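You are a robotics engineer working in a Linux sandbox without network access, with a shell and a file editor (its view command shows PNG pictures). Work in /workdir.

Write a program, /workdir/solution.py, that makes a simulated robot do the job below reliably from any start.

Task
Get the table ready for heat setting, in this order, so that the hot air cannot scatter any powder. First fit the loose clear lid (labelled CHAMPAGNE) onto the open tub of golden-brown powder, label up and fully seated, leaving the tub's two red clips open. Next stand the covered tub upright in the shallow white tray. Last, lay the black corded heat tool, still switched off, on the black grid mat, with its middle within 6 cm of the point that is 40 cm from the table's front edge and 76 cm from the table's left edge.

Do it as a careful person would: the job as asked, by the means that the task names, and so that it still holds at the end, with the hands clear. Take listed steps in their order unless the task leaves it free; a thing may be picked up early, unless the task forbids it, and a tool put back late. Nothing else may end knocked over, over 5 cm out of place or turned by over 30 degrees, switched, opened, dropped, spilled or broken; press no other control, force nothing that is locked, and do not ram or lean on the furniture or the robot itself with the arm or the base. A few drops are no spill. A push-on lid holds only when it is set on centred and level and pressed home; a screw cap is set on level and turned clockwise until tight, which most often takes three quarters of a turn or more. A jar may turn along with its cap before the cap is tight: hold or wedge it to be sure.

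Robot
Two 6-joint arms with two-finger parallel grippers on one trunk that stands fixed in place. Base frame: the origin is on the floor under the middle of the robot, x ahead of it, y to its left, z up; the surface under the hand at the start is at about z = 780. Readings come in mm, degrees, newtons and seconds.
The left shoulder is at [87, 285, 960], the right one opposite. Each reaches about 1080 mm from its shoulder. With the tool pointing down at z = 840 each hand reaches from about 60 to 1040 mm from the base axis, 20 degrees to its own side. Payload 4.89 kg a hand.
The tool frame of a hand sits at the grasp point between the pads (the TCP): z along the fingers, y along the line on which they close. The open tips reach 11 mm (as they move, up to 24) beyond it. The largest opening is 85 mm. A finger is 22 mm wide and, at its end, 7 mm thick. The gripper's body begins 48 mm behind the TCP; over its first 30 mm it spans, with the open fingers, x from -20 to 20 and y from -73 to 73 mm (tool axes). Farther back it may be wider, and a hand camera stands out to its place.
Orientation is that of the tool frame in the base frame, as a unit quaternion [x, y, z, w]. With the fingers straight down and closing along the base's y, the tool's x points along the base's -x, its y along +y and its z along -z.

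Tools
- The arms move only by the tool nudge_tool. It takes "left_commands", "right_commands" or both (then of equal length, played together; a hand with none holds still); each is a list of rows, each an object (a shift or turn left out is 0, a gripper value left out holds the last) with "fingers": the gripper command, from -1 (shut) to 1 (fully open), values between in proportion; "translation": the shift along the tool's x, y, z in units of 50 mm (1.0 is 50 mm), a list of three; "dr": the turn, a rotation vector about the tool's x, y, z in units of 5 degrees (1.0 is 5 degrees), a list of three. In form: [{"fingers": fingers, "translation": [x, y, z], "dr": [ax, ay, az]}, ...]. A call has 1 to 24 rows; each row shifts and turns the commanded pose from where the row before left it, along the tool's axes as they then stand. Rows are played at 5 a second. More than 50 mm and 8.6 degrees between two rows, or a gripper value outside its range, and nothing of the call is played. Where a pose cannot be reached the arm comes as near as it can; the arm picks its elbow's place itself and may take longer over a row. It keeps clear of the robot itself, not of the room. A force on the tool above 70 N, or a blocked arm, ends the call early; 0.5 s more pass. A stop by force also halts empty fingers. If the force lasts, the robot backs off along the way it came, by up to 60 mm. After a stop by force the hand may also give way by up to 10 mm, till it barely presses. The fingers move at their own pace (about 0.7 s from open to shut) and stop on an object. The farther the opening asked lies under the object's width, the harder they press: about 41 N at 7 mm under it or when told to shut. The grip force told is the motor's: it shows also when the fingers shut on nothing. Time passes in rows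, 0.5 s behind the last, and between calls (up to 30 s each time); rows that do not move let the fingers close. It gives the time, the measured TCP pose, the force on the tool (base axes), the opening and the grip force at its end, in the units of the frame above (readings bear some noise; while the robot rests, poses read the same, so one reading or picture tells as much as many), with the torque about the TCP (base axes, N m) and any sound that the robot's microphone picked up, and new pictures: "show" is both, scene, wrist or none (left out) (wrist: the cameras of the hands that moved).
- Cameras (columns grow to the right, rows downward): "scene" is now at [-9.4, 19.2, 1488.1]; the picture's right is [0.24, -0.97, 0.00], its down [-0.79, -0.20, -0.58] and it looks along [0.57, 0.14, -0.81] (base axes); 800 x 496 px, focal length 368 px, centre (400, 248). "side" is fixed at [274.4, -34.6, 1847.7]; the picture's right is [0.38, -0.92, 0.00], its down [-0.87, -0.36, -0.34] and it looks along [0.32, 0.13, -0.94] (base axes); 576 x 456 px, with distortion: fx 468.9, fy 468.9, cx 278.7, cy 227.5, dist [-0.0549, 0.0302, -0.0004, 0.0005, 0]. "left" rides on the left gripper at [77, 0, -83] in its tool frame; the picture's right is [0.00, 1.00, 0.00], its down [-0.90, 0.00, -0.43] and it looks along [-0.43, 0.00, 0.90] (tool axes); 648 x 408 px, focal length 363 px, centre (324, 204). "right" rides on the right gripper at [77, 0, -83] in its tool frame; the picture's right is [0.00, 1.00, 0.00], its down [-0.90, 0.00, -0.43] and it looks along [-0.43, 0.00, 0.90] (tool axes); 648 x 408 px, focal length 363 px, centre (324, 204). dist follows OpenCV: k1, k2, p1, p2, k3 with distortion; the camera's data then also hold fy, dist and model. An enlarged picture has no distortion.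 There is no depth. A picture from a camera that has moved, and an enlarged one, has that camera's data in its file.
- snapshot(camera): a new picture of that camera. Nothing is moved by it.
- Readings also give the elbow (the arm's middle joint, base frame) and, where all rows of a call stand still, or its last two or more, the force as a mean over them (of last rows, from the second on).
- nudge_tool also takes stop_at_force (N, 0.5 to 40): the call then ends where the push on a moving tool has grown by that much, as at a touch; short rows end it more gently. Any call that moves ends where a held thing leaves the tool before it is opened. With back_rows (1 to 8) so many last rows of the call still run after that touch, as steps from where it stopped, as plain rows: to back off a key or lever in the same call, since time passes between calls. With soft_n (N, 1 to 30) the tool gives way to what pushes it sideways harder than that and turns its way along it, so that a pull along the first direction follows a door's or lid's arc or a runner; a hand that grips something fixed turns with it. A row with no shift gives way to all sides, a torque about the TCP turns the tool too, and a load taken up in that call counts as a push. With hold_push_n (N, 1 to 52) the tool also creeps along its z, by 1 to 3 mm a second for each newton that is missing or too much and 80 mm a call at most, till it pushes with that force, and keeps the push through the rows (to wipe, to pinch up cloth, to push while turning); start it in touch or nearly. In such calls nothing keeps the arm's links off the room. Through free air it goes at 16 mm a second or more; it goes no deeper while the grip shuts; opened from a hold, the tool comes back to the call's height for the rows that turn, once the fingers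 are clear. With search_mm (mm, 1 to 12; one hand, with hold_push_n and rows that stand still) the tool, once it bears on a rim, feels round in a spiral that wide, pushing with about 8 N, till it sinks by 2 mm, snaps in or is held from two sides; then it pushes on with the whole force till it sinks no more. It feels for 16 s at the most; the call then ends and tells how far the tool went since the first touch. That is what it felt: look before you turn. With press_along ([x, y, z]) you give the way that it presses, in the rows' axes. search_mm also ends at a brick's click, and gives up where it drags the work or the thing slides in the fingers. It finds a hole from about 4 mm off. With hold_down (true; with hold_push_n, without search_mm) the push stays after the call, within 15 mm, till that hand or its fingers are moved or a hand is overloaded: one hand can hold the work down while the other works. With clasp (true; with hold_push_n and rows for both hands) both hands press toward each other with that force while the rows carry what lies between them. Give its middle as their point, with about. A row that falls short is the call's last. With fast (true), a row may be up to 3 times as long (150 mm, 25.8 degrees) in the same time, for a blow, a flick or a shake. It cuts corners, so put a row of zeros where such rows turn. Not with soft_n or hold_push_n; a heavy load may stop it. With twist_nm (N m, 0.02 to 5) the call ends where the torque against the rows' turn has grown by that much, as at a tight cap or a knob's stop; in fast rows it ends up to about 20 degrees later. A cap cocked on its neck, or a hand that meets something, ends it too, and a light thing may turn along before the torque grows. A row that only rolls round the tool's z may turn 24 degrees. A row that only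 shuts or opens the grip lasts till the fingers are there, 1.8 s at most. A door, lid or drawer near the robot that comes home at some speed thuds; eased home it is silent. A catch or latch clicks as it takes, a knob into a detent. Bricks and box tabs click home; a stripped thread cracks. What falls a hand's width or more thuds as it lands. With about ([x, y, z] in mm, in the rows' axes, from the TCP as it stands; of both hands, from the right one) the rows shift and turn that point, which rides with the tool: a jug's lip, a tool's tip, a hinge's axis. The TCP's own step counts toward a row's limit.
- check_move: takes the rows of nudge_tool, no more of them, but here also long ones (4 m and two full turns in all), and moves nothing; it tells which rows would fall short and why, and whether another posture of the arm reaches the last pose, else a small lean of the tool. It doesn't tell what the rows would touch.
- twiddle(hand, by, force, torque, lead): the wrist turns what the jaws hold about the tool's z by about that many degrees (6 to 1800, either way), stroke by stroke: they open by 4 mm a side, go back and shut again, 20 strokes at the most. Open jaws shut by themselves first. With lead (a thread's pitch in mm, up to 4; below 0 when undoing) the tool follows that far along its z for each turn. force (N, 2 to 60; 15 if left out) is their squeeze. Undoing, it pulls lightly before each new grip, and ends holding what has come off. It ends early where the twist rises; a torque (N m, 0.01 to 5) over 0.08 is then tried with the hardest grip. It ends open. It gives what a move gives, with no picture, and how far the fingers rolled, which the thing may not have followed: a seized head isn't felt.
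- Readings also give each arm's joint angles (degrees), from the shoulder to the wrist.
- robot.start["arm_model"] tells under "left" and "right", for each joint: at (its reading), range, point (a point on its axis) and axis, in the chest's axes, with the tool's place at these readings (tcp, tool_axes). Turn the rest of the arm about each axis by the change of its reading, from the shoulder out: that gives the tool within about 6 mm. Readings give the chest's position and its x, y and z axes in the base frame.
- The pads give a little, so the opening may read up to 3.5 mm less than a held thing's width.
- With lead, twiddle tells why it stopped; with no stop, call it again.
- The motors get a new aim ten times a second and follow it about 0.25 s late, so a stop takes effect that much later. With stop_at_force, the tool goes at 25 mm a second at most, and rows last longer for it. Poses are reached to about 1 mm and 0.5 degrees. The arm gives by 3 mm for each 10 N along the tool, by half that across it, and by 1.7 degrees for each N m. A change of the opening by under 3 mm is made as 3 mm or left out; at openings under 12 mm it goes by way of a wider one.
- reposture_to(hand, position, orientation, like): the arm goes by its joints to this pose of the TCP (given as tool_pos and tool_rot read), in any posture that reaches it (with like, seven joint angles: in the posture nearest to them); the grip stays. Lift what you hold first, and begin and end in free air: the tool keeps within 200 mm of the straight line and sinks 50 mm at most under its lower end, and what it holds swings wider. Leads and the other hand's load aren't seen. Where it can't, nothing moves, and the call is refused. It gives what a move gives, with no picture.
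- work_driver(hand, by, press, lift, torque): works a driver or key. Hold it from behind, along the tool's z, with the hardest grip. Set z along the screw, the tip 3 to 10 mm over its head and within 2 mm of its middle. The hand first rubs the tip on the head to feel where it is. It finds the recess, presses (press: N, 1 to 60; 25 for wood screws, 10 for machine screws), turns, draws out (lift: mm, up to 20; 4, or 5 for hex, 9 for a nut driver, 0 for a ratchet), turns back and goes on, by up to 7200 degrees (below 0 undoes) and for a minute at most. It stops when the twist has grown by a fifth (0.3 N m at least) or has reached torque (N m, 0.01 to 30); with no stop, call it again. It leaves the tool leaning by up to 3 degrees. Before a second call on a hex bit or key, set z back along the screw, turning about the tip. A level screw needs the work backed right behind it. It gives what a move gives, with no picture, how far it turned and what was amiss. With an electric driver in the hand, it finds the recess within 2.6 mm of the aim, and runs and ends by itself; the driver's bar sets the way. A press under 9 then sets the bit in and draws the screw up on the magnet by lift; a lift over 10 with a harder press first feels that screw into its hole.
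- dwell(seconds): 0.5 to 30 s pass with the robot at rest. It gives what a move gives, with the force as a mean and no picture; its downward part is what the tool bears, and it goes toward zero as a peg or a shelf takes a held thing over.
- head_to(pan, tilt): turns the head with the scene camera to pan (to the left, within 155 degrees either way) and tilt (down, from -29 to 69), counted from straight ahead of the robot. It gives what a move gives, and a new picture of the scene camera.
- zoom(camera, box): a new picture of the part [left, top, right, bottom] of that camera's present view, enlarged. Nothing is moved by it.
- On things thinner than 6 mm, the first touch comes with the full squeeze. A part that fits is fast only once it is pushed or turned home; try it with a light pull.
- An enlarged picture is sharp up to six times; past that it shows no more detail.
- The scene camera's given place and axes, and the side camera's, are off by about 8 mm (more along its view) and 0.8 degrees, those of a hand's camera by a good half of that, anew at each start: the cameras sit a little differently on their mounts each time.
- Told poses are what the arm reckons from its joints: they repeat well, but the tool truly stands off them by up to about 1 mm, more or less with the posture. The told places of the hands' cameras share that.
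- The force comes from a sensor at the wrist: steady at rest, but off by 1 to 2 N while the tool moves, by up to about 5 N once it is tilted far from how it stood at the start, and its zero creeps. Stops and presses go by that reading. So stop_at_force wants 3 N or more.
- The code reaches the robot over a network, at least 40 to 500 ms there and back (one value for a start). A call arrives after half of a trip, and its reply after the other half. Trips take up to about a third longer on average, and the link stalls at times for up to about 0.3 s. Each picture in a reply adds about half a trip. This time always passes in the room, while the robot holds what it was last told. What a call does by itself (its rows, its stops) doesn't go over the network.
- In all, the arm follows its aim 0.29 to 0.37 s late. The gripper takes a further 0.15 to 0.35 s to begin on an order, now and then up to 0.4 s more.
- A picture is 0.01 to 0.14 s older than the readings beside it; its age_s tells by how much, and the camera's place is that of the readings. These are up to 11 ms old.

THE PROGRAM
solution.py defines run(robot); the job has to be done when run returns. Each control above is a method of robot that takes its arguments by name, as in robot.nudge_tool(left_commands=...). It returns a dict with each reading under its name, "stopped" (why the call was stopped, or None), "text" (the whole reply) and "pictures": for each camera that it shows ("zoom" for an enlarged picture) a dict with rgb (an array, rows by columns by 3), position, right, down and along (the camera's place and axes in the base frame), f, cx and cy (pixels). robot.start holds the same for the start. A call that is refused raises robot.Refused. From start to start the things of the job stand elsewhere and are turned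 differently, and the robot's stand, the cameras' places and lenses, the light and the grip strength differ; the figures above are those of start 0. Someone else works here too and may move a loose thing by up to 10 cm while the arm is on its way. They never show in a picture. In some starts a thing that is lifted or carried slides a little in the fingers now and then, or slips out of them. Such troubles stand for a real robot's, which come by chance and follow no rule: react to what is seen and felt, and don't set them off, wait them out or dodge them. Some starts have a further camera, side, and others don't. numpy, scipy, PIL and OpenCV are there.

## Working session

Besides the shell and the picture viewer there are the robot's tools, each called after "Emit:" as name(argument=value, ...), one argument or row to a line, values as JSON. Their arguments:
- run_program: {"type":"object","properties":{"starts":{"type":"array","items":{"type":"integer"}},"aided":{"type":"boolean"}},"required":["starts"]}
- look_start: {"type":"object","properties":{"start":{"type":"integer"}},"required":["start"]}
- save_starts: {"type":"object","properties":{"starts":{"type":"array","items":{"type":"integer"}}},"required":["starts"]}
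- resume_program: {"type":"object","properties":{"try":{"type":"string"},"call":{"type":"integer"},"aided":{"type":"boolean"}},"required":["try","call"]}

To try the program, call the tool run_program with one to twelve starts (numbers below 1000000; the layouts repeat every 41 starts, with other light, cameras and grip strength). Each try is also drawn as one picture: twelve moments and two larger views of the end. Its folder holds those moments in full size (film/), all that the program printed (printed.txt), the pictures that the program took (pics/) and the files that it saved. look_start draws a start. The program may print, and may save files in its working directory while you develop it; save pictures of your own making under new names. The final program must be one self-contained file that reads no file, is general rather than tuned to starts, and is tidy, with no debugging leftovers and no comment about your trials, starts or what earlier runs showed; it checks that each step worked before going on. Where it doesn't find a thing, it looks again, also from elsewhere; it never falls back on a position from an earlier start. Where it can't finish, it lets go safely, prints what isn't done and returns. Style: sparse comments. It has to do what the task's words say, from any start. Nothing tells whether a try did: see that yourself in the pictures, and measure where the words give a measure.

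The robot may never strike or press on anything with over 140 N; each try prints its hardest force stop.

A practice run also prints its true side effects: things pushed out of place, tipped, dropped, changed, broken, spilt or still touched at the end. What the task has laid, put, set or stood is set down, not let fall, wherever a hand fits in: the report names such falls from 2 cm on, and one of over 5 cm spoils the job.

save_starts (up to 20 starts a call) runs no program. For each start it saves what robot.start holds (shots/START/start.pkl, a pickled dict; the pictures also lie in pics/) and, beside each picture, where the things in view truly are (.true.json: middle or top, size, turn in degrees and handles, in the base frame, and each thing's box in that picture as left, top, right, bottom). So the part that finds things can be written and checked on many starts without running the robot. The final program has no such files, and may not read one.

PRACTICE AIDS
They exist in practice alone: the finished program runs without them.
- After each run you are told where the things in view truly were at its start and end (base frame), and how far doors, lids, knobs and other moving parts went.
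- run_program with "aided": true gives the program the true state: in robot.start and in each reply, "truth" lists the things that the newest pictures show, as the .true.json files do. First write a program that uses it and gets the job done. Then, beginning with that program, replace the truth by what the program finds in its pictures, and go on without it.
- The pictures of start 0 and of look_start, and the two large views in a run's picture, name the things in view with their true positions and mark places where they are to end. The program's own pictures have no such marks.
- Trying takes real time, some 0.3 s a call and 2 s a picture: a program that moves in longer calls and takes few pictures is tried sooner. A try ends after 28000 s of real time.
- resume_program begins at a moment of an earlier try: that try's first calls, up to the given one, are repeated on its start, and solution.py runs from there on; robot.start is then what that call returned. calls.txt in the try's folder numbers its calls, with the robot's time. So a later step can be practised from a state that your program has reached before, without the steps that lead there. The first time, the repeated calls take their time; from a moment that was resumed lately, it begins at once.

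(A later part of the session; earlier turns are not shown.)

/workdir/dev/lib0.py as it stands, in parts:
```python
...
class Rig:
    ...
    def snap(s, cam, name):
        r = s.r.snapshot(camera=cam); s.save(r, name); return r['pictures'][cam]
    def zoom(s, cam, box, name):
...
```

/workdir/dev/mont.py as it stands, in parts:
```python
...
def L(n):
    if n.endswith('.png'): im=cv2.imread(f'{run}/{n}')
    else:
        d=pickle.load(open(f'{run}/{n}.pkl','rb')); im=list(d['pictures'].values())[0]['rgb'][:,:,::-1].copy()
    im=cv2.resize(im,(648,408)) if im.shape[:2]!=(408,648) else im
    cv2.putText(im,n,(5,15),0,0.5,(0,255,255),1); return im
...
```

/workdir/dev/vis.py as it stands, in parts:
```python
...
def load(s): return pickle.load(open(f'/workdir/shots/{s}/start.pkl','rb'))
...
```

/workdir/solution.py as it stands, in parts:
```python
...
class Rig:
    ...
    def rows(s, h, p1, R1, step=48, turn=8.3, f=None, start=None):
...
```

View /workdir/v/a.png

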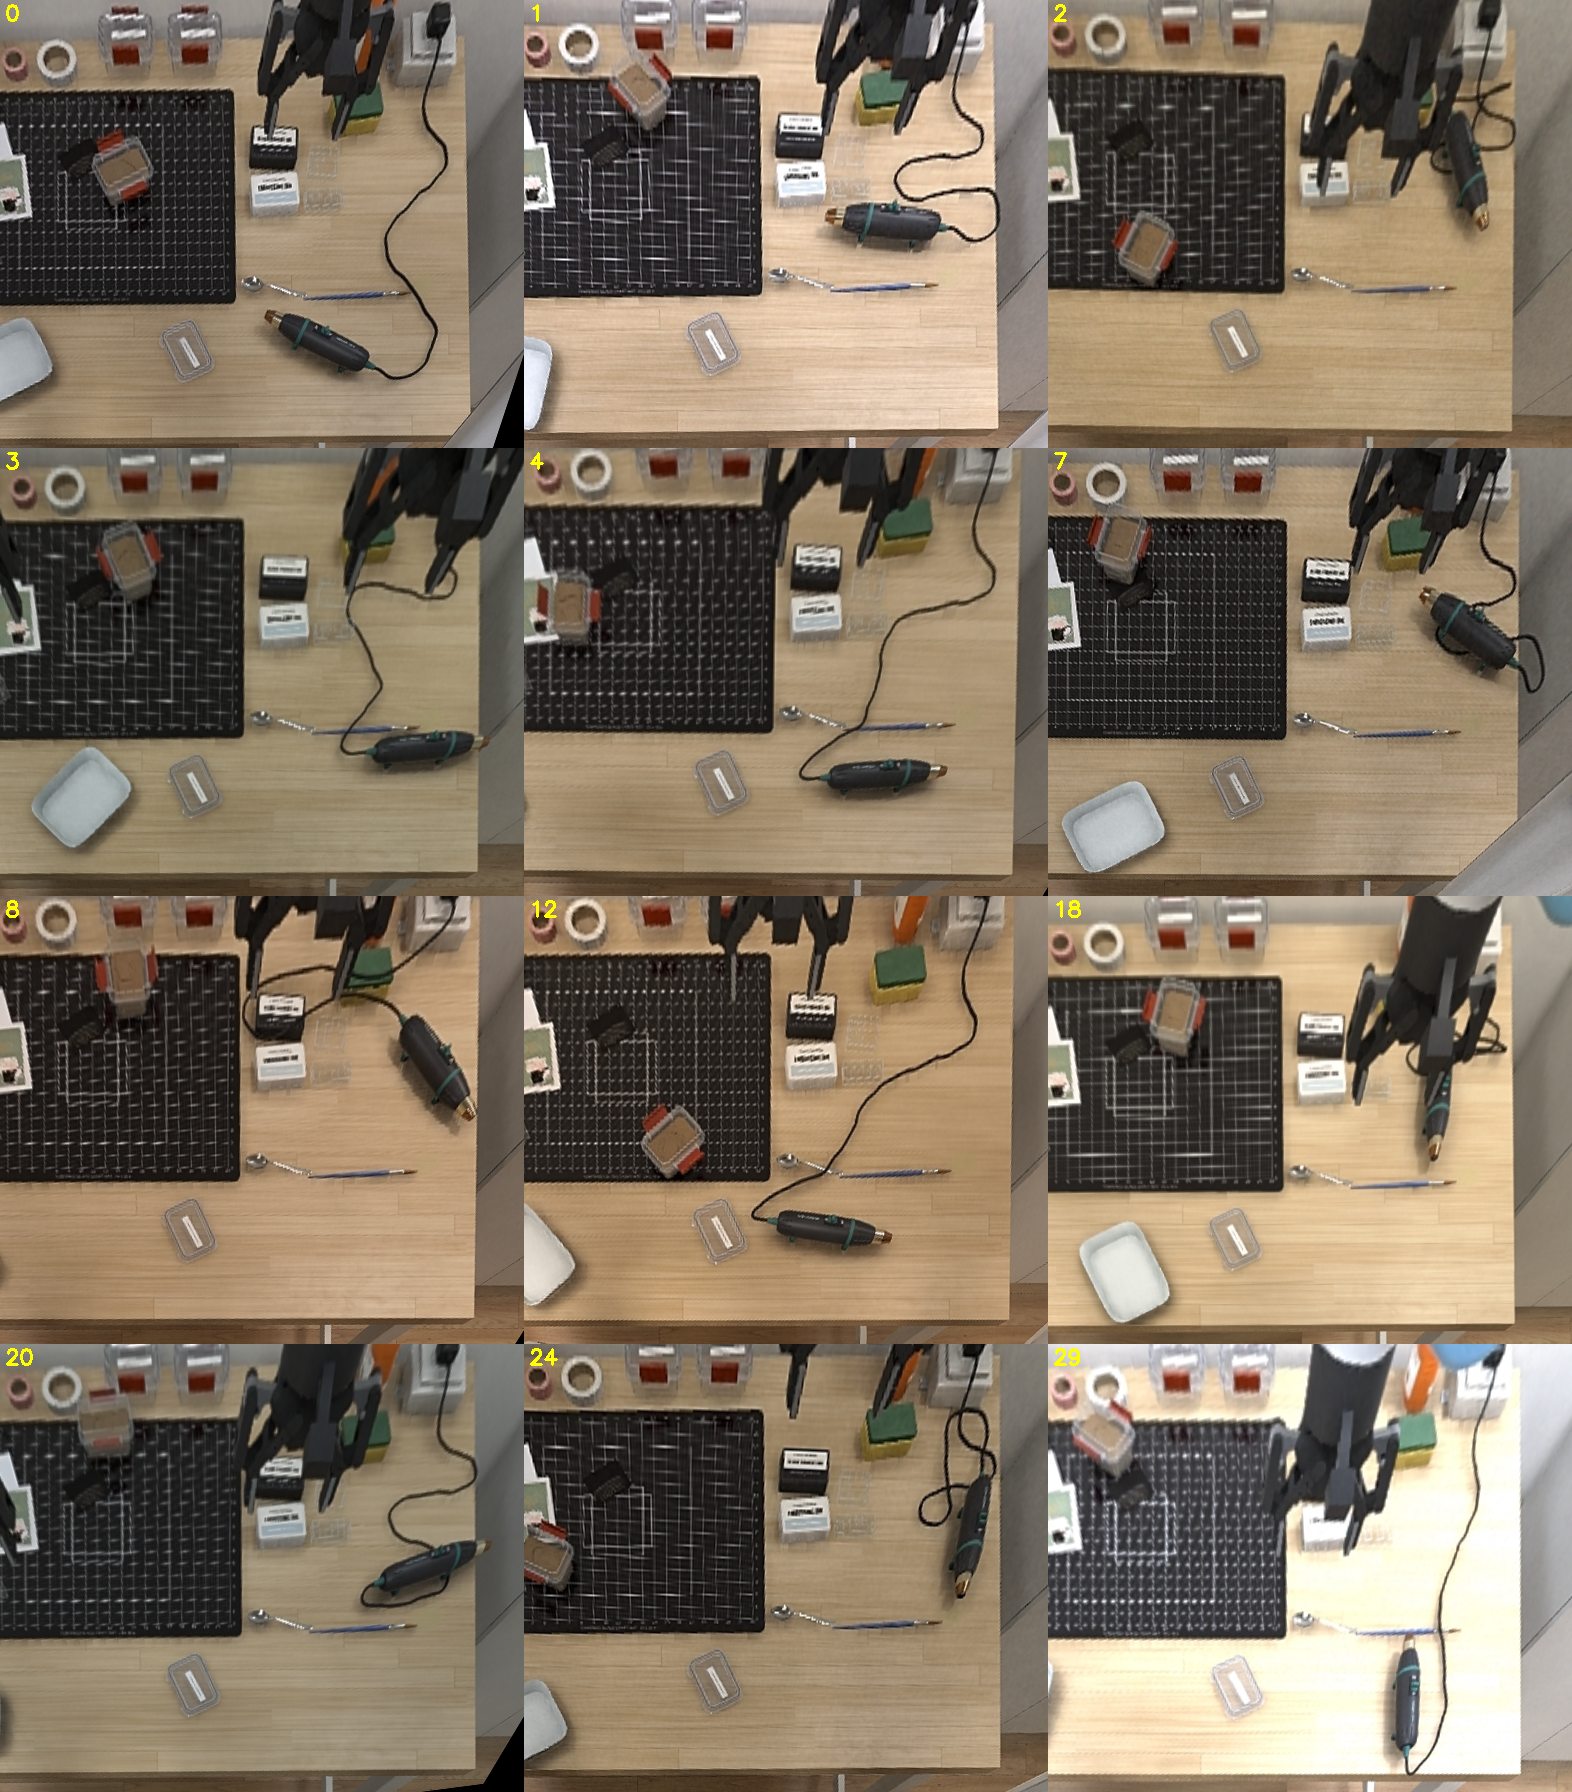

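```bash
cd /workdir; cat > dev/lib1.py <<'E'
import pickle, time
import numpy as np, cv2
from scipy.spatial.transform import Rotation as Rot
UP = np.array([0, 0, 1.])
def wrap(a, period=360): return (a + period / 2) % period - period / 2
def rot_z(a): return Rot.from_euler('z', a, degrees=True).as_matrix()
def attitude(yaw, lean=0.0):
    return rot_z(yaw) @ np.diag([-1., 1, -1]) @ Rot.from_euler('y', -lean, degrees=True).as_matrix()
def truth(r, name):
    for t in r.get('truth', []):
        if t['name'] == name: return t
def project(pic, P):
    d = np.asarray(P, float) - pic['position']
    z = d @ pic['along']
    return np.stack([pic['cx'] + pic['f'] * (d @ pic['right']) / z, pic['cy'] + pic['f'] * (d @ pic['down']) / z], -1)

class Arm:
    def __init__(s, robot, side):
        s.robot, s.side, s.reply = robot, side, robot.start
        s.fingers = s.read('opening') / 42.5 - 1 if s.read('gripper_force') < 10 else -1
        s.fingers = min(s.fingers, 1)
        s.aim = s.pose()
    def read(s, k): return s.reply[f'{s.side}_{k}']
    def pose(s): return np.array(s.read('tool_pos'), float), Rot.from_quat(s.read('tool_rot')).as_matrix()
    def rep(s, tag):
        r = s.reply
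        print(tag, s.side, s.read('tool_pos'), 'F', s.read('ft_force'), 'M', s.read('moment'), 'o', s.read('opening'), s.read('gripper_force'), 't', r['time'], [l[:90] for l in r['text'].split('\n') if not l.startswith(('left', 'right', 'time', 'chest', 'head'))])
    def move(s, *path, step=45, turn=8, **opts):
        rows, (p0, R0) = [], s.aim
        for p1, R1 in path:
            p1 = np.array(p1, float)
            rv = Rot.from_matrix(R0.T @ R1).as_rotvec()
            n = int(max(1, np.ceil(np.linalg.norm(p1 - p0) / step), np.ceil(np.degrees(np.linalg.norm(rv)) / turn)))
            for i in range(n):
                R = R0 @ Rot.from_rotvec(rv * i / n).as_matrix()
                rows.append({'fingers': s.fingers, 'translation': list(R.T @ (p1 - p0) / n / 50), 'dr': list(np.degrees(rv) / n / 5)})
            p0, R0 = p1, R1
        for i in range(0, len(rows), 24):
            s.reply = s.robot.nudge_tool(**{s.side + '_commands': rows[i:i + 24]}, **opts)
            if s.reply['stopped']: break
        s.aim = (p0, R0)
        if s.reply['stopped'] or np.linalg.norm(s.pose()[0] - p0) > 4: s.aim = s.pose()
        s.rep(f'move {np.round(p0, 1)}')
        return not s.reply['stopped']
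    def shift(s, d, **o): return s.move((s.aim[0] + d, s.aim[1]), **o)
    def grip(s, o):
        s.fingers = o / 42.5 - 1
        s.reply = s.robot.nudge_tool(**{s.side + '_commands': [{'fingers': s.fingers}]}); s.rep(f'grip {o}')
    def dwell(s, t=0.5):
        s.reply = s.robot.dwell(seconds=t); s.rep('dwell')
    def snap(s, name, cam=None):
        r = s.robot.snapshot(camera=cam or s.side)
        d = dict(r); d['pose'] = s.pose(); d['side'] = s.side; d['opening'] = s.read('opening')
        pickle.dump(d, open(name + '.pkl', 'wb')); return r
E
cat > dev/ex4.py <<'E'
HIGH = 45
def run(robot):
    L, R = Arm(robot, 'left'), Arm(robot, 'right')
    t = truth(robot.start, 'heat tool'); goal = np.array(truth(robot.start, 'glass mat')['top'])
    c = np.array(t['centre']); tail = t['yaw']
    L.move(([450, 650, 1050], attitude(0)))
    turn = wrap(-70 - tail)
    yaw = min((wrap(tail), wrap(tail + 180)), key=lambda a: max(abs(a - 10), abs(a + turn - 40)))
    print('tail', tail, 'turn', turn, 'yaw', yaw)
    n = 4
    p0 = R.aim[0]
    R.move(*[(p0 + (np.array([c[0], c[1], 950]) - p0) * k / n, attitude(yaw * k / n)) for k in range(1, n + 1)])
    R.grip(70)
    R.move(([c[0], c[1], 814], attitude(yaw)), step=25)
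    R.grip(0)
    R.shift(UP * HIGH, step=15)
    R.dwell()
    R.snap('a', 'side')
    end = np.array([goal[0] - 40, goal[1] - 230, 814 + HIGH + 6]); p0 = R.aim[0]
    for k in range(1, n + 1):
        R.move((p0 + (end - p0) * k / n, attitude(yaw + turn * k / n)), step=20, turn=6)
        R.snap(f'b{k}', 'side')
    R.shift(-UP * (HIGH - 12), step=15)
    R.shift(-UP * 25, step=3, stop_at_force=4)
    R.grip(70)
    R.shift(UP * 120)
    R.move(([500, -350, 1050], R.aim[1]))
    t = truth(R.snap('c', 'side'), 'heat tool'); print(t)
    c = np.array(t['centre']); yaw = wrap(t['yaw'], 180)
    L.move(([c[0], c[1], 950], attitude(yaw)))
    L.grip(70)
    L.move(([c[0], c[1], 820], attitude(yaw)), step=25)
    L.grip(0)
    L.shift(UP * 20, step=15)
    L.move(([goal[0], goal[1], 835], attitude(yaw)), step=20)
    L.dwell()
    L.shift(-UP * 25, step=3, stop_at_force=4)
    L.grip(70)
    L.shift(UP * 150)
    L.move(([450, 650, 1050], L.aim[1]))
    L.snap('d', 'side')
E
cat dev/lib1.py dev/ex4.py > solution.py
```

```text
(no output)
```

Emit:
run_program(
  starts=[3,7,8],
  aided=true,
)

```text
start 3: the program ran to its end; ended at 63 s after 34 calls; force stops 0; side effects: none; picture: runs/008_start3/film.png
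truly, at the start (base frame, mm): champagne powder tub middle [955.0, 132.0, 807.0], turned -68.0 degrees; powder catch tray middle [488.0, 235.0, 791.0], turned 135.0 degrees; heat tool middle [579.0, -472.0, 805.0], turned 94.0 degrees; glass mat top [740.0, 245.0, 786.0], turned -90.0 degrees; powder spoon middle [650.0, -185.0, 787.0], turned 82.0 degrees; big dandelion stamp middle [729.0, 419.0, 788.0], turned -90.0 degrees; thank you stamp middle [700.0, 469.0, 788.0], turned -90.0 degrees; heat tool switch middle [579.0, -469.0, 835.0], slid to 0.0 (shut 0.0, open 8.0); second dandelion stamp middle [730.0, 438.0, 788.0], turned -90.0 degrees; fine brush middle [635.0, -360.0, 785.0], turned -88.0 degrees; champagne tub lid middle [520.0, 0.0, 786.0], turned -65.0 degrees; clear stamp sheet middle [758.0, 467.0, 786.0], turned -66.0 degrees; flower mug sticker middle [842.0, 368.0, 788.0], turned -90.0 degrees; blank black card middle [665.0, 585.0, 780.0], its own corners [[630.0, 624.0, 780.0], [634.0, 542.0, 780.0], [700.0, 546.0, 780.0], [696.0, 628.0, 780.0]], 100% lying open; floral paper panel middle [869.0, 383.0, 787.0], its own corners [[797.0, 424.0, 786.0], [809.0, 325.0, 786.0], [942.0, 341.0, 787.0], [930.0, 440.0, 787.0]], 100% lying open; green dandelion panel middle [871.0, 381.0, 787.0], its own corners [[811.0, 415.0, 787.0], [817.0, 338.0, 787.0], [931.0, 347.0, 787.0], [925.0, 424.0, 787.0]], 100% lying open
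truly, at the end (base frame, mm): champagne powder tub middle [955.0, 132.0, 807.0], turned -68.0 degrees; powder catch tray middle [488.0, 235.0, 791.0], turned 135.0 degrees; heat tool middle [739.0, 233.0, 811.0], turned -65.0 degrees; glass mat top [740.0, 245.0, 786.0], turned -90.0 degrees; fine brush middle [636.0, -360.0, 785.0], turned -89.0 degrees; blank cream card middle [665.0, 700.0, 780.0], its own corners [[635.0, 747.0, 780.0], [629.0, 657.0, 780.0], [695.0, 653.0, 780.0], [701.0, 742.0, 780.0]], 100% lying open; blank black card middle [665.0, 585.0, 780.0], its own corners [[630.0, 624.0, 780.0], [634.0, 542.0, 780.0], [700.0, 546.0, 780.0], [696.0, 628.0, 780.0]], 100% lying open; powder spoon middle [650.0, -185.0, 787.0], turned 82.0 degrees; kraft gift tag middle [660.0, 815.0, 780.0], its own corners [[635.0, 841.0, 780.0], [640.0, 771.0, 780.0], [686.0, 775.0, 780.0], [681.0, 844.0, 780.0]], 100% lying open; thank you stamp middle [700.0, 469.0, 788.0], turned -90.0 degrees; coral ink lid middle [770.0, 700.0, 793.0], turned -94.0 degrees; sage ink lid middle [770.0, 585.0, 793.0], turned -85.0 degrees; coral ink pad middle [770.0, 700.0, 787.0], turned -94.0 degrees; sage ink pad middle [770.0, 585.0, 787.0], turned -85.0 degrees; thanks wood stamp middle [755.0, 810.0, 793.0], turned -84.0 degrees; white gift tag middle [660.0, 925.0, 780.0], its own corners [[640.0, 955.0, 780.0], [634.0, 885.0, 780.0], [679.0, 881.0, 780.0], [686.0, 951.0, 780.0]], 100% lying open
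truly, parts that move: heat tool switch slides from 0 (shut) to 8 (open) mm: 0 at the start, 0 to 0 on the way, 0 at the end; right clip turns from 0 (shut) to 95 (open) degrees: 96 at the start, 96 to 96 on the way, 96 at the end; left clip turns from 0 (shut) to 95 (open) degrees: 62 at the start, 62 to 62 on the way, 62 at the end
t [609.1, -350.8, 859.7] F [-0.2, -0.1, -2.5] M [0.02, 0.01, 0.03] o 42.4 32.4 t 17.2 []
move [ 639.5 -228.5  862. ] right [638.9, -228.9, 860.6] F [-0.5, 0.0, -2.7] M [0.03, -0.01, 0.02] o 42.4 32.6 t 19.8 []
move [ 669.8 -106.8  863.5] right [669.5, -107.3, 862.0] F [-0.2, 0.2, -2.4] M [0.0, -0.02, 0.04] o 42.4 32.4 t 22.4 []
move [700.  15. 865.] right [699.9, 14.9, 863.4] F [-0.1, 0.1, -2.6] M [0.01, -0.04, 0.05] o 42.4 32.6 t 24.9 []
move [700.  15. 832.] right [699.7, 14.8, 830.5] F [0.2, 0.4, -2.5] M [-0.03, 0.02, 0.07] o 42.4 32.0 t 26.7 []
move [700.  15. 807.] right [700.5, 14.9, 819.5] F [-0.1, 0.1, -0.5] M [-0.12, -0.05, 0.05] o 42.4 32.5 t 28.8 ['stopped in row 7 (right hand): the force on the tool changed by as much as was asked; the ']
grip 70 right [700.3, 14.9, 819.5] F [0.0, 0.1, 0.5] M [-0.01, 0.01, 0.01] o 70.4 0.1 t 30.5 []
move [700.5  14.9 939.5] right [699.5, 14.8, 939.1] F [0.0, 0.3, 0.2] M [-0.03, 0.02, 0.0] o 70.4 0.0 t 31.9 []
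move [ 500. -350. 1050.] right [498.3, -348.0, 1051.8] F [0.2, 0.6, -0.2] M [-0.08, 0.05, -0.01] o 70.4 0.0 t 35.8 []
{'name': 'heat tool', 'centre': [701.0, 13.0, 811.0], 'size': [242.0, 42.0, 49.0], 'yaw': -64.0, 'tilt': 0, 'foot_top_z': [786.0, 835.0]}
move [701.  13. 950.] left [701.2, 13.7, 950.4] F [-0.7, -0.2, 0.0] M [0.02, -0.1, 0.01] o 85.2 0.1 t 41.2 []
grip 70 left [701.4, 13.0, 950.5] F [-0.4, 0.2, 0.5] M [-0.03, -0.06, 0.01] o 70.4 0.1 t 43.6 []
move [701.  13. 820.] left [701.1, 13.2, 820.5] F [0.3, -0.1, 0.5] M [0.01, 0.03, 0.02] o 70.4 0.0 t 45.7 []
grip 0 left [701.0, 13.2, 820.5] F [0.0, -0.5, 0.6] M [-0.11, -0.11, 0.04] o 42.4 32.0 t 48.1 []
move [701.  13. 840.] left [700.9, 13.2, 840.6] F [-0.2, 0.3, -3.1] M [-0.04, -0.05, 0.05] o 42.4 32.6 t 49.4 []
move [740. 245. 835.] left [739.7, 246.0, 835.2] F [-0.3, -1.1, -2.8] M [0.03, -0.05, -0.03] o 42.4 32.5 t 52.6 []
dwell left [739.7, 245.7, 835.2] F [-0.2, -1.2, -2.9] M [0.04, -0.03, -0.04] o 42.4 32.3 t 53.8 []
move [740. 245. 810.] left [739.8, 245.1, 820.6] F [0.1, -0.9, -1.5] M [-0.02, 0.01, -0.02] o 42.4 32.6 t 56.1 ['stopped in row 8 (left hand): the force on the tool changed by as much as was asked; the c']
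grip 70 left [740.1, 245.9, 820.6] F [-0.3, 0.0, 0.6] M [-0.01, -0.04, 0.01] o 70.8 0.1 t 57.7 []
move [739.8 245.1 970.6] left [740.0, 245.8, 970.5] F [-0.5, -0.2, -0.2] M [0.03, -0.07, -0.01] o 70.8 0.2 t 59.4 []
move [ 450.  650. 1050.] left [450.2, 649.9, 1050.5] F [0.3, -0.5, 0.3] M [0.08, 0.04, 0.01] o 70.8 0.0 t 62.7 []

start 7: the program ran to its end; ended at 61 s after 34 calls; force stops 0; side effects: none; picture: runs/008_start7/film.png
truly, at the start (base frame, mm): champagne powder tub middle [937.0, 183.0, 807.0], turned 72.0 degrees; powder catch tray middle [377.0, 203.0, 791.0], turned -63.0 degrees; heat tool middle [779.0, -522.0, 805.0], turned -127.0 degrees; glass mat top [690.0, 195.0, 786.0], turned -90.0 degrees; powder spoon middle [600.0, -235.0, 787.0], turned 82.0 degrees; clear ink lid middle [795.0, -235.0, 793.0], turned -86.0 degrees; fine brush middle [585.0, -410.0, 785.0], turned -88.0 degrees; clear ink pad middle [795.0, -235.0, 787.0], turned -86.0 degrees; long acrylic block middle [785.0, -340.0, 789.0], turned -87.0 degrees; big dandelion stamp middle [679.0, 369.0, 788.0], turned -90.0 degrees; birthday stamp middle [785.0, -340.0, 781.0], turned 93.0 degrees; thank you stamp middle [650.0, 419.0, 788.0], turned -90.0 degrees; second dandelion stamp middle [680.0, 388.0, 788.0], turned -90.0 degrees; love stamp middle [668.0, 427.0, 788.0], turned -90.0 degrees; clear stamp sheet middle [708.0, 417.0, 786.0], turned -66.0 degrees; champagne tub lid middle [470.0, -50.0, 786.0], turned -65.0 degrees
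truly, at the end (base frame, mm): champagne powder tub middle [937.0, 183.0, 807.0], turned 72.0 degrees; powder catch tray middle [377.0, 203.0, 791.0], turned -63.0 degrees; heat tool middle [691.0, 185.0, 811.0], turned -89.0 degrees; glass mat top [690.0, 195.0, 786.0], turned -90.0 degrees; fine brush middle [585.0, -410.0, 785.0], turned -88.0 degrees; powder spoon middle [600.0, -235.0, 787.0], turned 82.0 degrees; blank cream card middle [615.0, 650.0, 780.0], its own corners [[585.0, 697.0, 780.0], [579.0, 607.0, 780.0], [645.0, 603.0, 780.0], [651.0, 692.0, 780.0]], 100% lying open; kraft gift tag middle [610.0, 765.0, 780.0], its own corners [[585.0, 791.0, 780.0], [590.0, 721.0, 780.0], [636.0, 725.0, 780.0], [631.0, 794.0, 780.0]], 100% lying open; blank black card middle [615.0, 535.0, 780.0], its own corners [[580.0, 574.0, 780.0], [584.0, 492.0, 780.0], [650.0, 496.0, 780.0], [646.0, 578.0, 780.0]], 100% lying open; coral ink lid middle [720.0, 650.0, 793.0], turned -94.0 degrees; coral ink pad middle [720.0, 650.0, 787.0], turned -94.0 degrees; thanks wood stamp middle [705.0, 760.0, 793.0], turned -84.0 degrees; white gift tag middle [610.0, 875.0, 780.0], its own corners [[590.0, 905.0, 780.0], [584.0, 835.0, 780.0], [629.0, 831.0, 780.0], [636.0, 901.0, 780.0]], 100% lying open; sage ink lid middle [720.0, 535.0, 793.0], turned -85.0 degrees; sage ink pad middle [720.0, 535.0, 787.0], turned -85.0 degrees; long acrylic block middle [789.0, -267.0, 789.0], turned 129.0 degrees
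truly, parts that move: heat tool switch slides from 0 (shut) to 8 (open) mm: 0 at the start, 0 to 0 on the way, 0 at the end; stamp cleaner spray trigger turns from 0 (shut) to 20 (open) degrees: -0 at the start, -0 to -0 on the way, -0 at the end; left clip turns from 0 (shut) to 95 (open) degrees: 62 at the start, 62 to 62 on the way, 62 at the end
400.2, 860.3] F [0.2, -0.4, -2.7] M [0.08, 0.04, -0.03] o 42.0 43.7 t 16.2 []
move [ 714.5 -278.5  862. ] right [714.6, -278.3, 861.3] F [0.0, -0.3, -2.9] M [0.06, 0.02, -0.05] o 42.0 43.7 t 18.8 []
move [ 682.2 -156.8  863.5] right [682.9, -156.4, 863.1] F [-0.1, -0.6, -2.9] M [0.11, 0.02, -0.07] o 42.0 43.5 t 21.4 []
move [650. -35. 865.] right [650.1, -34.9, 864.6] F [0.0, -0.7, -3.0] M [0.07, 0.02, -0.05] o 42.0 43.2 t 24.0 []
move [650. -35. 832.] right [650.1, -34.9, 831.9] F [0.0, -0.3, -2.5] M [0.03, 0.01, -0.05] o 42.0 43.0 t 25.8 []
move [650. -35. 807.] right [650.1, -35.4, 819.9] F [0.3, 0.2, -2.0] M [-0.02, 0.02, -0.07] o 42.0 43.0 t 27.9 ['stopped in row 7 (right hand): the force on the tool changed by as much as was asked; the ']
grip 70 right [650.1, -35.4, 819.9] F [0.2, 0.3, 0.3] M [-0.04, 0.02, 0.0] o 70.4 0.1 t 29.4 []
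move [650.1 -35.4 939.9] right [649.7, -35.0, 939.9] F [0.1, 0.2, -0.6] M [-0.02, 0.02, -0.01] o 70.4 0.1 t 30.8 []
move [ 500. -350. 1050.] right [499.4, -349.5, 1049.1] F [0.2, 0.2, 0.0] M [-0.02, 0.05, -0.01] o 70.4 0.1 t 33.5 []
{'name': 'heat tool', 'centre': [650.0, -36.0, 811.0], 'size': [242.0, 42.0, 49.0], 'yaw': -75.0, 'tilt': 0, 'foot_top_z': [786.0, 835.0]}
move [650. -36. 950.] left [650.8, -35.3, 950.9] F [0.0, -0.5, -0.1] M [0.06, -0.01, 0.01] o 85.2 0.1 t 38.9 []
grip 70 left [650.2, -36.0, 951.0] F [0.1, -0.4, 0.2] M [0.05, 0.02, 0.0] o 70.4 0.0 t 41.5 []
move [650. -36. 820.] left [649.8, -36.3, 820.5] F [0.4, -0.3, -0.1] M [0.04, 0.06, 0.01] o 70.4 0.0 t 43.6 []
grip 0 left [650.0, -36.3, 820.6] F [-0.3, -0.3, 0.4] M [0.09, 0.08, -0.03] o 42.4 43.4 t 45.7 []
move [650. -36. 840.] left [649.7, -36.2, 840.5] F [0.4, -0.6, -3.2] M [0.05, 0.06, -0.04] o 42.4 43.2 t 47.0 []
move [690. 195. 835.] left [689.4, 194.3, 835.3] F [-0.4, -1.6, -3.1] M [0.1, -0.04, -0.08] o 42.4 43.4 t 50.3 []
dwell left [689.8, 194.7, 835.2] F [0.1, -1.5, -2.8] M [0.09, 0.03, -0.08] o 42.4 43.7 t 51.5 []
move [690. 195. 810.] left [690.0, 194.0, 820.9] F [-0.3, -0.7, -2.1] M [-0.02, -0.03, -0.06] o 42.4 43.6 t 53.7 ['stopped in row 8 (left hand): the force on the tool changed by as much as was asked; the c']
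grip 70 left [690.1, 193.9, 821.0] F [-0.2, -0.2, 0.2] M [0.02, -0.01, 0.0] o 70.4 0.0 t 55.4 []
move [690.  194.  970.9] left [690.1, 195.0, 971.3] F [-0.2, 0.2, -0.6] M [-0.03, -0.03, -0.02] o 70.4 0.0 t 57.0 []
move [ 450.  650. 1050.] left [450.8, 651.3, 1049.8] F [0.1, -0.5, 0.2] M [0.07, 0.01, -0.01] o 70.4 0.1 t 60.3 []

start 8: the program ran to its end; ended at 59 s after 34 calls; force stops 0; side effects: none; picture: runs/008_start8/film.png
truly, at the start (base frame, mm): champagne powder tub middle [998.0, 122.0, 807.0], turned 96.0 degrees; powder catch tray middle [431.0, 500.0, 791.0], turned 132.0 degrees; heat tool middle [823.0, -495.0, 805.0], turned 37.0 degrees; glass mat top [740.0, 245.0, 786.0], turned -90.0 degrees; thank you stamp middle [700.0, 469.0, 788.0], turned -90.0 degrees; big dandelion stamp middle [729.0, 419.0, 788.0], turned -90.0 degrees; second dandelion stamp middle [730.0, 438.0, 788.0], turned -90.0 degrees; love stamp middle [718.0, 477.0, 788.0], turned -90.0 degrees; hello stamp middle [739.0, 491.0, 788.0], turned -90.0 degrees; clear stamp sheet middle [758.0, 467.0, 786.0], turned -66.0 degrees; wish stamp middle [776.0, 501.0, 788.0], turned -90.0 degrees; champagne tub lid middle [520.0, 0.0, 786.0], turned -65.0 degrees; powder spoon middle [650.0, -185.0, 787.0], turned 82.0 degrees; blank black card middle [665.0, 585.0, 780.0], its own corners [[630.0, 624.0, 780.0], [634.0, 542.0, 780.0], [700.0, 546.0, 780.0], [696.0, 628.0, 780.0]], 100% lying open; flower mug sticker middle [842.0, 368.0, 788.0], turned -90.0 degrees; sage ink lid middle [770.0, 585.0, 793.0], turned -85.0 degrees
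truly, at the end (base frame, mm): champagne powder tub middle [998.0, 122.0, 807.0], turned 96.0 degrees; powder catch tray middle [431.0, 500.0, 791.0], turned 132.0 degrees; heat tool middle [740.0, 245.0, 811.0], turned -70.0 degrees; glass mat top [740.0, 245.0, 786.0], turned -90.0 degrees; fine brush middle [635.0, -360.0, 785.0], turned -88.0 degrees; blank cream card middle [665.0, 700.0, 780.0], its own corners [[635.0, 747.0, 780.0], [629.0, 657.0, 780.0], [695.0, 653.0, 780.0], [701.0, 743.0, 780.0]], 100% lying open; blank black card middle [665.0, 585.0, 780.0], its own corners [[630.0, 624.0, 780.0], [634.0, 542.0, 780.0], [700.0, 546.0, 780.0], [696.0, 628.0, 780.0]], 100% lying open; powder spoon middle [650.0, -185.0, 787.0], turned 82.0 degrees; kraft gift tag middle [660.0, 815.0, 780.0], its own corners [[635.0, 841.0, 780.0], [640.0, 771.0, 780.0], [686.0, 775.0, 780.0], [681.0, 845.0, 780.0]], 100% lying open; thank you stamp middle [700.0, 469.0, 788.0], turned -90.0 degrees; coral ink lid middle [770.0, 700.0, 793.0], turned -94.0 degrees; love stamp middle [718.0, 477.0, 788.0], turned -90.0 degrees; sage ink lid middle [770.0, 585.0, 793.0], turned -85.0 degrees; coral ink pad middle [770.0, 700.0, 787.0], turned -94.0 degrees; sage ink pad middle [770.0, 585.0, 787.0], turned -85.0 degrees; hello stamp middle [739.0, 491.0, 788.0], turned -90.0 degrees
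truly, parts that move: heat tool switch slides from 0 (shut) to 8 (open) mm: 0 at the start, 0 to 0 on the way, 0 at the end; stamp cleaner spray trigger turns from 0 (shut) to 20 (open) degrees: -0 at the start, -0 to -0 on the way, -0 at the end; left clip turns from 0 (shut) to 95 (open) degrees: 62 at the start, 62 to 62 on the way, 62 at the end; right clip turns from 0 (shut) to 95 (open) degrees: 96 at the start, 96 to 96 on the way, 96 at the end
ht [792.2, -368.0, 860.5] F [0.7, -0.5, -2.9] M [0.0, 0.1, -0.07] o 42.2 32.5 t 16.5 []
move [ 761.5 -240.   862. ] right [761.3, -239.9, 861.9] F [0.2, -0.7, -2.7] M [0.03, 0.04, -0.09] o 42.2 33.0 t 19.0 []
move [ 730.8 -112.5  863.5] right [730.7, -113.0, 863.1] F [0.2, -0.4, -2.7] M [-0.01, 0.05, -0.13] o 42.2 32.3 t 21.6 []
move [700.  15. 865.] right [700.1, 14.9, 864.3] F [0.7, -0.1, -3.1] M [0.05, 0.09, 0.0] o 42.2 32.4 t 24.1 []
move [700.  15. 832.] right [700.5, 14.8, 831.6] F [0.7, -0.2, -2.5] M [0.06, 0.11, 0.01] o 42.2 32.3 t 25.8 []
move [700.  15. 807.] right [700.8, 14.7, 819.7] F [0.6, 0.0, -1.7] M [0.05, 0.08, -0.01] o 42.2 32.5 t 27.9 ['stopped in row 7 (right hand): the force on the tool changed by as much as was asked; the ']
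grip 70 right [700.8, 14.7, 819.8] F [0.7, 0.3, 0.1] M [-0.03, 0.09, 0.0] o 70.3 0.1 t 29.4 []
move [700.8  14.7 939.7] right [700.2, 14.6, 939.7] F [0.1, -0.1, -0.5] M [0.02, 0.0, 0.0] o 70.3 0.1 t 30.8 []
move [ 500. -350. 1050.] right [499.8, -349.4, 1049.5] F [0.9, 0.0, -0.2] M [-0.01, 0.14, -0.03] o 70.3 0.0 t 33.8 []
{'name': 'heat tool', 'centre': [700.0, 16.0, 811.0], 'size': [242.0, 42.0, 49.0], 'yaw': -70.0, 'tilt': 0, 'foot_top_z': [786.0, 835.0]}
move [700.  16. 950.] left [699.3, 15.4, 951.3] F [-0.6, 0.4, 0.4] M [-0.06, -0.08, 0.01] o 85.1 0.1 t 38.3 []
grip 70 left [699.2, 15.3, 951.2] F [-0.5, 0.5, 0.6] M [-0.07, -0.06, 0.0] o 70.3 0.0 t 40.1 []
move [700.  16. 820.] left [700.3, 15.3, 821.2] F [-0.4, 1.1, 0.8] M [-0.17, -0.08, 0.01] o 70.3 0.1 t 42.2 []
grip 0 left [700.1, 15.4, 821.1] F [-1.0, 0.0, 0.5] M [-0.16, -0.16, -0.04] o 42.2 33.1 t 44.5 []
move [700.  16. 840.] left [699.5, 15.4, 841.4] F [-0.9, -0.2, -3.3] M [0.04, -0.13, -0.03] o 42.2 33.8 t 45.8 []
move [740. 245. 835.] left [740.2, 244.6, 836.0] F [-0.4, 0.3, -2.6] M [-0.02, -0.09, -0.02] o 42.2 32.1 t 49.1 []
dwell left [740.3, 244.6, 836.0] F [-0.4, 0.0, -2.8] M [0.01, -0.09, -0.02] o 42.2 32.3 t 50.3 []
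move [740. 245. 810.] left [740.5, 244.4, 820.7] F [-0.5, -0.3, -1.5] M [0.0, -0.06, -0.03] o 42.2 32.6 t 52.6 ['stopped in row 8 (left hand): the force on the tool changed by as much as was asked; the c']
grip 70 left [740.5, 244.4, 820.7] F [-0.2, -0.2, 0.3] M [0.02, -0.02, 0.0] o 71.0 0.0 t 54.1 []
move [740.5 244.4 970.7] left [740.2, 244.5, 970.8] F [-0.3, 0.1, -0.4] M [-0.02, -0.06, -0.01] o 71.0 0.2 t 55.7 []
move [ 450.  650. 1050.] left [448.7, 648.9, 1051.5] F [-0.5, 0.4, 0.2] M [-0.04, -0.08, 0.01] o 71.0 0.1 t 59.0 []
```

```bash
cd /workdir; cat > dev/mont2.py <<'E'
import sys, pickle, cv2, numpy as np, glob
# usage: mont2.py 'runprefix' name name ...   one row per run
rows=[]
for run in sorted(glob.glob(f'runs/{sys.argv[1]}*')):
    ims=[]
    for n in sys.argv[2:]:
        d=pickle.load(open(f'{run}/{n}.pkl','rb')); im=list(d['pictures'].values())[0]['rgb'][:,:,::-1].copy()
        im=cv2.resize(im,(480,380)); cv2.putText(im,run[5:]+' '+n,(5,15),0,0.5,(0,255,255),1); ims.append(im)
    rows.append(np.hstack(ims))
cv2.imwrite('v/m.png',np.vstack(rows))
E
python3 dev/mont2.py 008 a b2 c d
```

```text
(no output)
```

View /workdir/v/m.png

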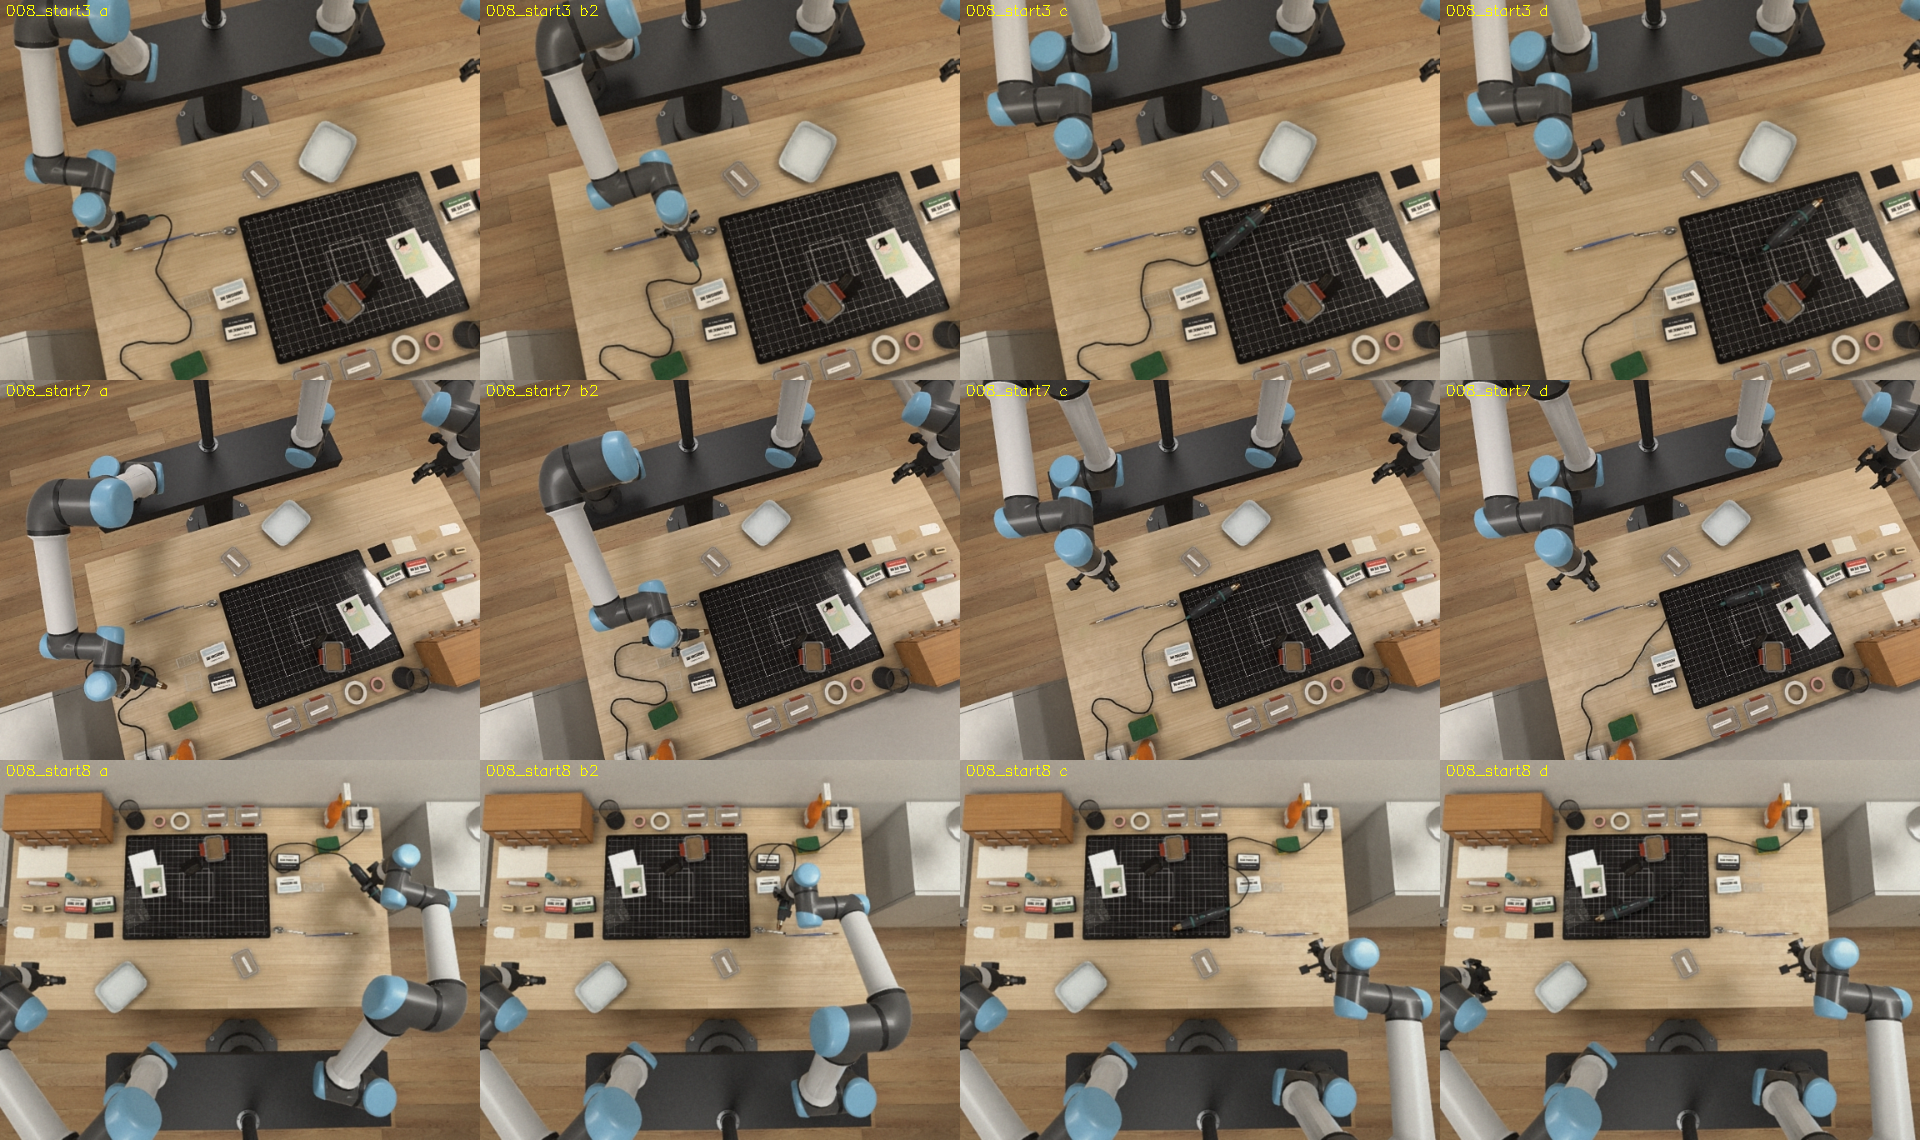

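```bash
cd /workdir; sed -i 's/^import pickle, time/import pickle, time, builtins\ndef print(*a): \n    with open("log.txt", "a") as f: builtins.print(*a, file=f)/' dev/lib1.py; cat > dev/ex4.py <<'E'
def run(robot):
    L, R = Arm(robot, 'left'), Arm(robot, 'right')
    t = truth(robot.start, 'heat tool'); goal = np.array(truth(robot.start, 'glass mat')['top'])
    off = goal - [740, 245, 786]
    def inventory(tag):
        R.move((off + [780, -290, 1000], attitude(0, -15)))
        r = R.snap(tag)
        return {t['name']: (t['centre'], t.get('yaw')) for t in r['truth'] if 'centre' in t}
    c = np.array(t['centre']); tail = t['yaw']
    L.move(([450, 650, 1050], attitude(0)))
    before = inventory('i0')
    turn = wrap(-75 - tail)
    yaw = min((wrap(tail), wrap(tail + 180)), key=lambda a: max(abs(a - 10), abs(a + turn - 40)))
    print('tail', tail, 'turn', turn, 'yaw', yaw)
    n = 4
    p0 = R.aim[0]
    R.move(*[(p0 + (np.array([c[0], c[1], 950]) - p0) * k / n, attitude(yaw * k / n)) for k in range(1, n + 1)])
    R.grip(70)
    R.move(([c[0], c[1], 814], attitude(yaw)), step=25)
    R.grip(0)
    R.shift(UP * 50, step=15)
    mid = np.array([min(c[0], 700), c[1], 1150])
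    R.move((mid, attitude(yaw)), step=25)
    R.snap('a', 'side')
    end = np.array([690, 0, 1150]); p0 = R.aim[0]
    R.move(*[(p0 + (end - p0) * k / n, attitude(yaw + turn * k / n)) for k in range(1, n + 1)], step=25, turn=6)
    R.snap('b', 'side')
    R.move(([goal[0] - 10, 10, 835], R.aim[1]), step=20)
    R.shift(-UP * 25, step=3, stop_at_force=4)
    R.grip(70)
    R.shift(UP * 120)
    R.move(([500, -350, 1050], R.aim[1]))
    t = truth(R.snap('c', 'side'), 'heat tool'); print(t)
    c = np.array(t['centre']); yaw = wrap(t['yaw'], 180)
    L.move(([c[0], c[1], 950], attitude(yaw)))
    L.grip(70)
    L.move(([c[0], c[1], 820], attitude(yaw)), step=25)
    L.grip(0)
    L.shift(UP * 20, step=15)
    L.move(([c[0] - 20, c[1] + 60, 1150], attitude(yaw)), step=25)
    L.move(([goal[0], goal[1] - 30, 1150], attitude(yaw)), step=25)
    L.snap('c2', 'side')
    L.move(([goal[0], goal[1], 835], attitude(yaw)), step=20)
    L.dwell()
    L.shift(-UP * 25, step=3, stop_at_force=4)
    L.grip(70)
    L.shift(UP * 150)
    L.move(([450, 650, 1050], L.aim[1]))
    L.snap('d', 'side')
    after = inventory('i1')
    for k in after:
        if k in before and after[k][1] is not None and before[k][1] is not None:
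            builtins.print(k, round(np.linalg.norm(np.subtract(after[k][0], before[k][0]))), round(wrap(after[k][1] - before[k][1])), end='; ')
E
cat dev/lib1.py dev/ex4.py > solution.py
```

```text
(no output)
```

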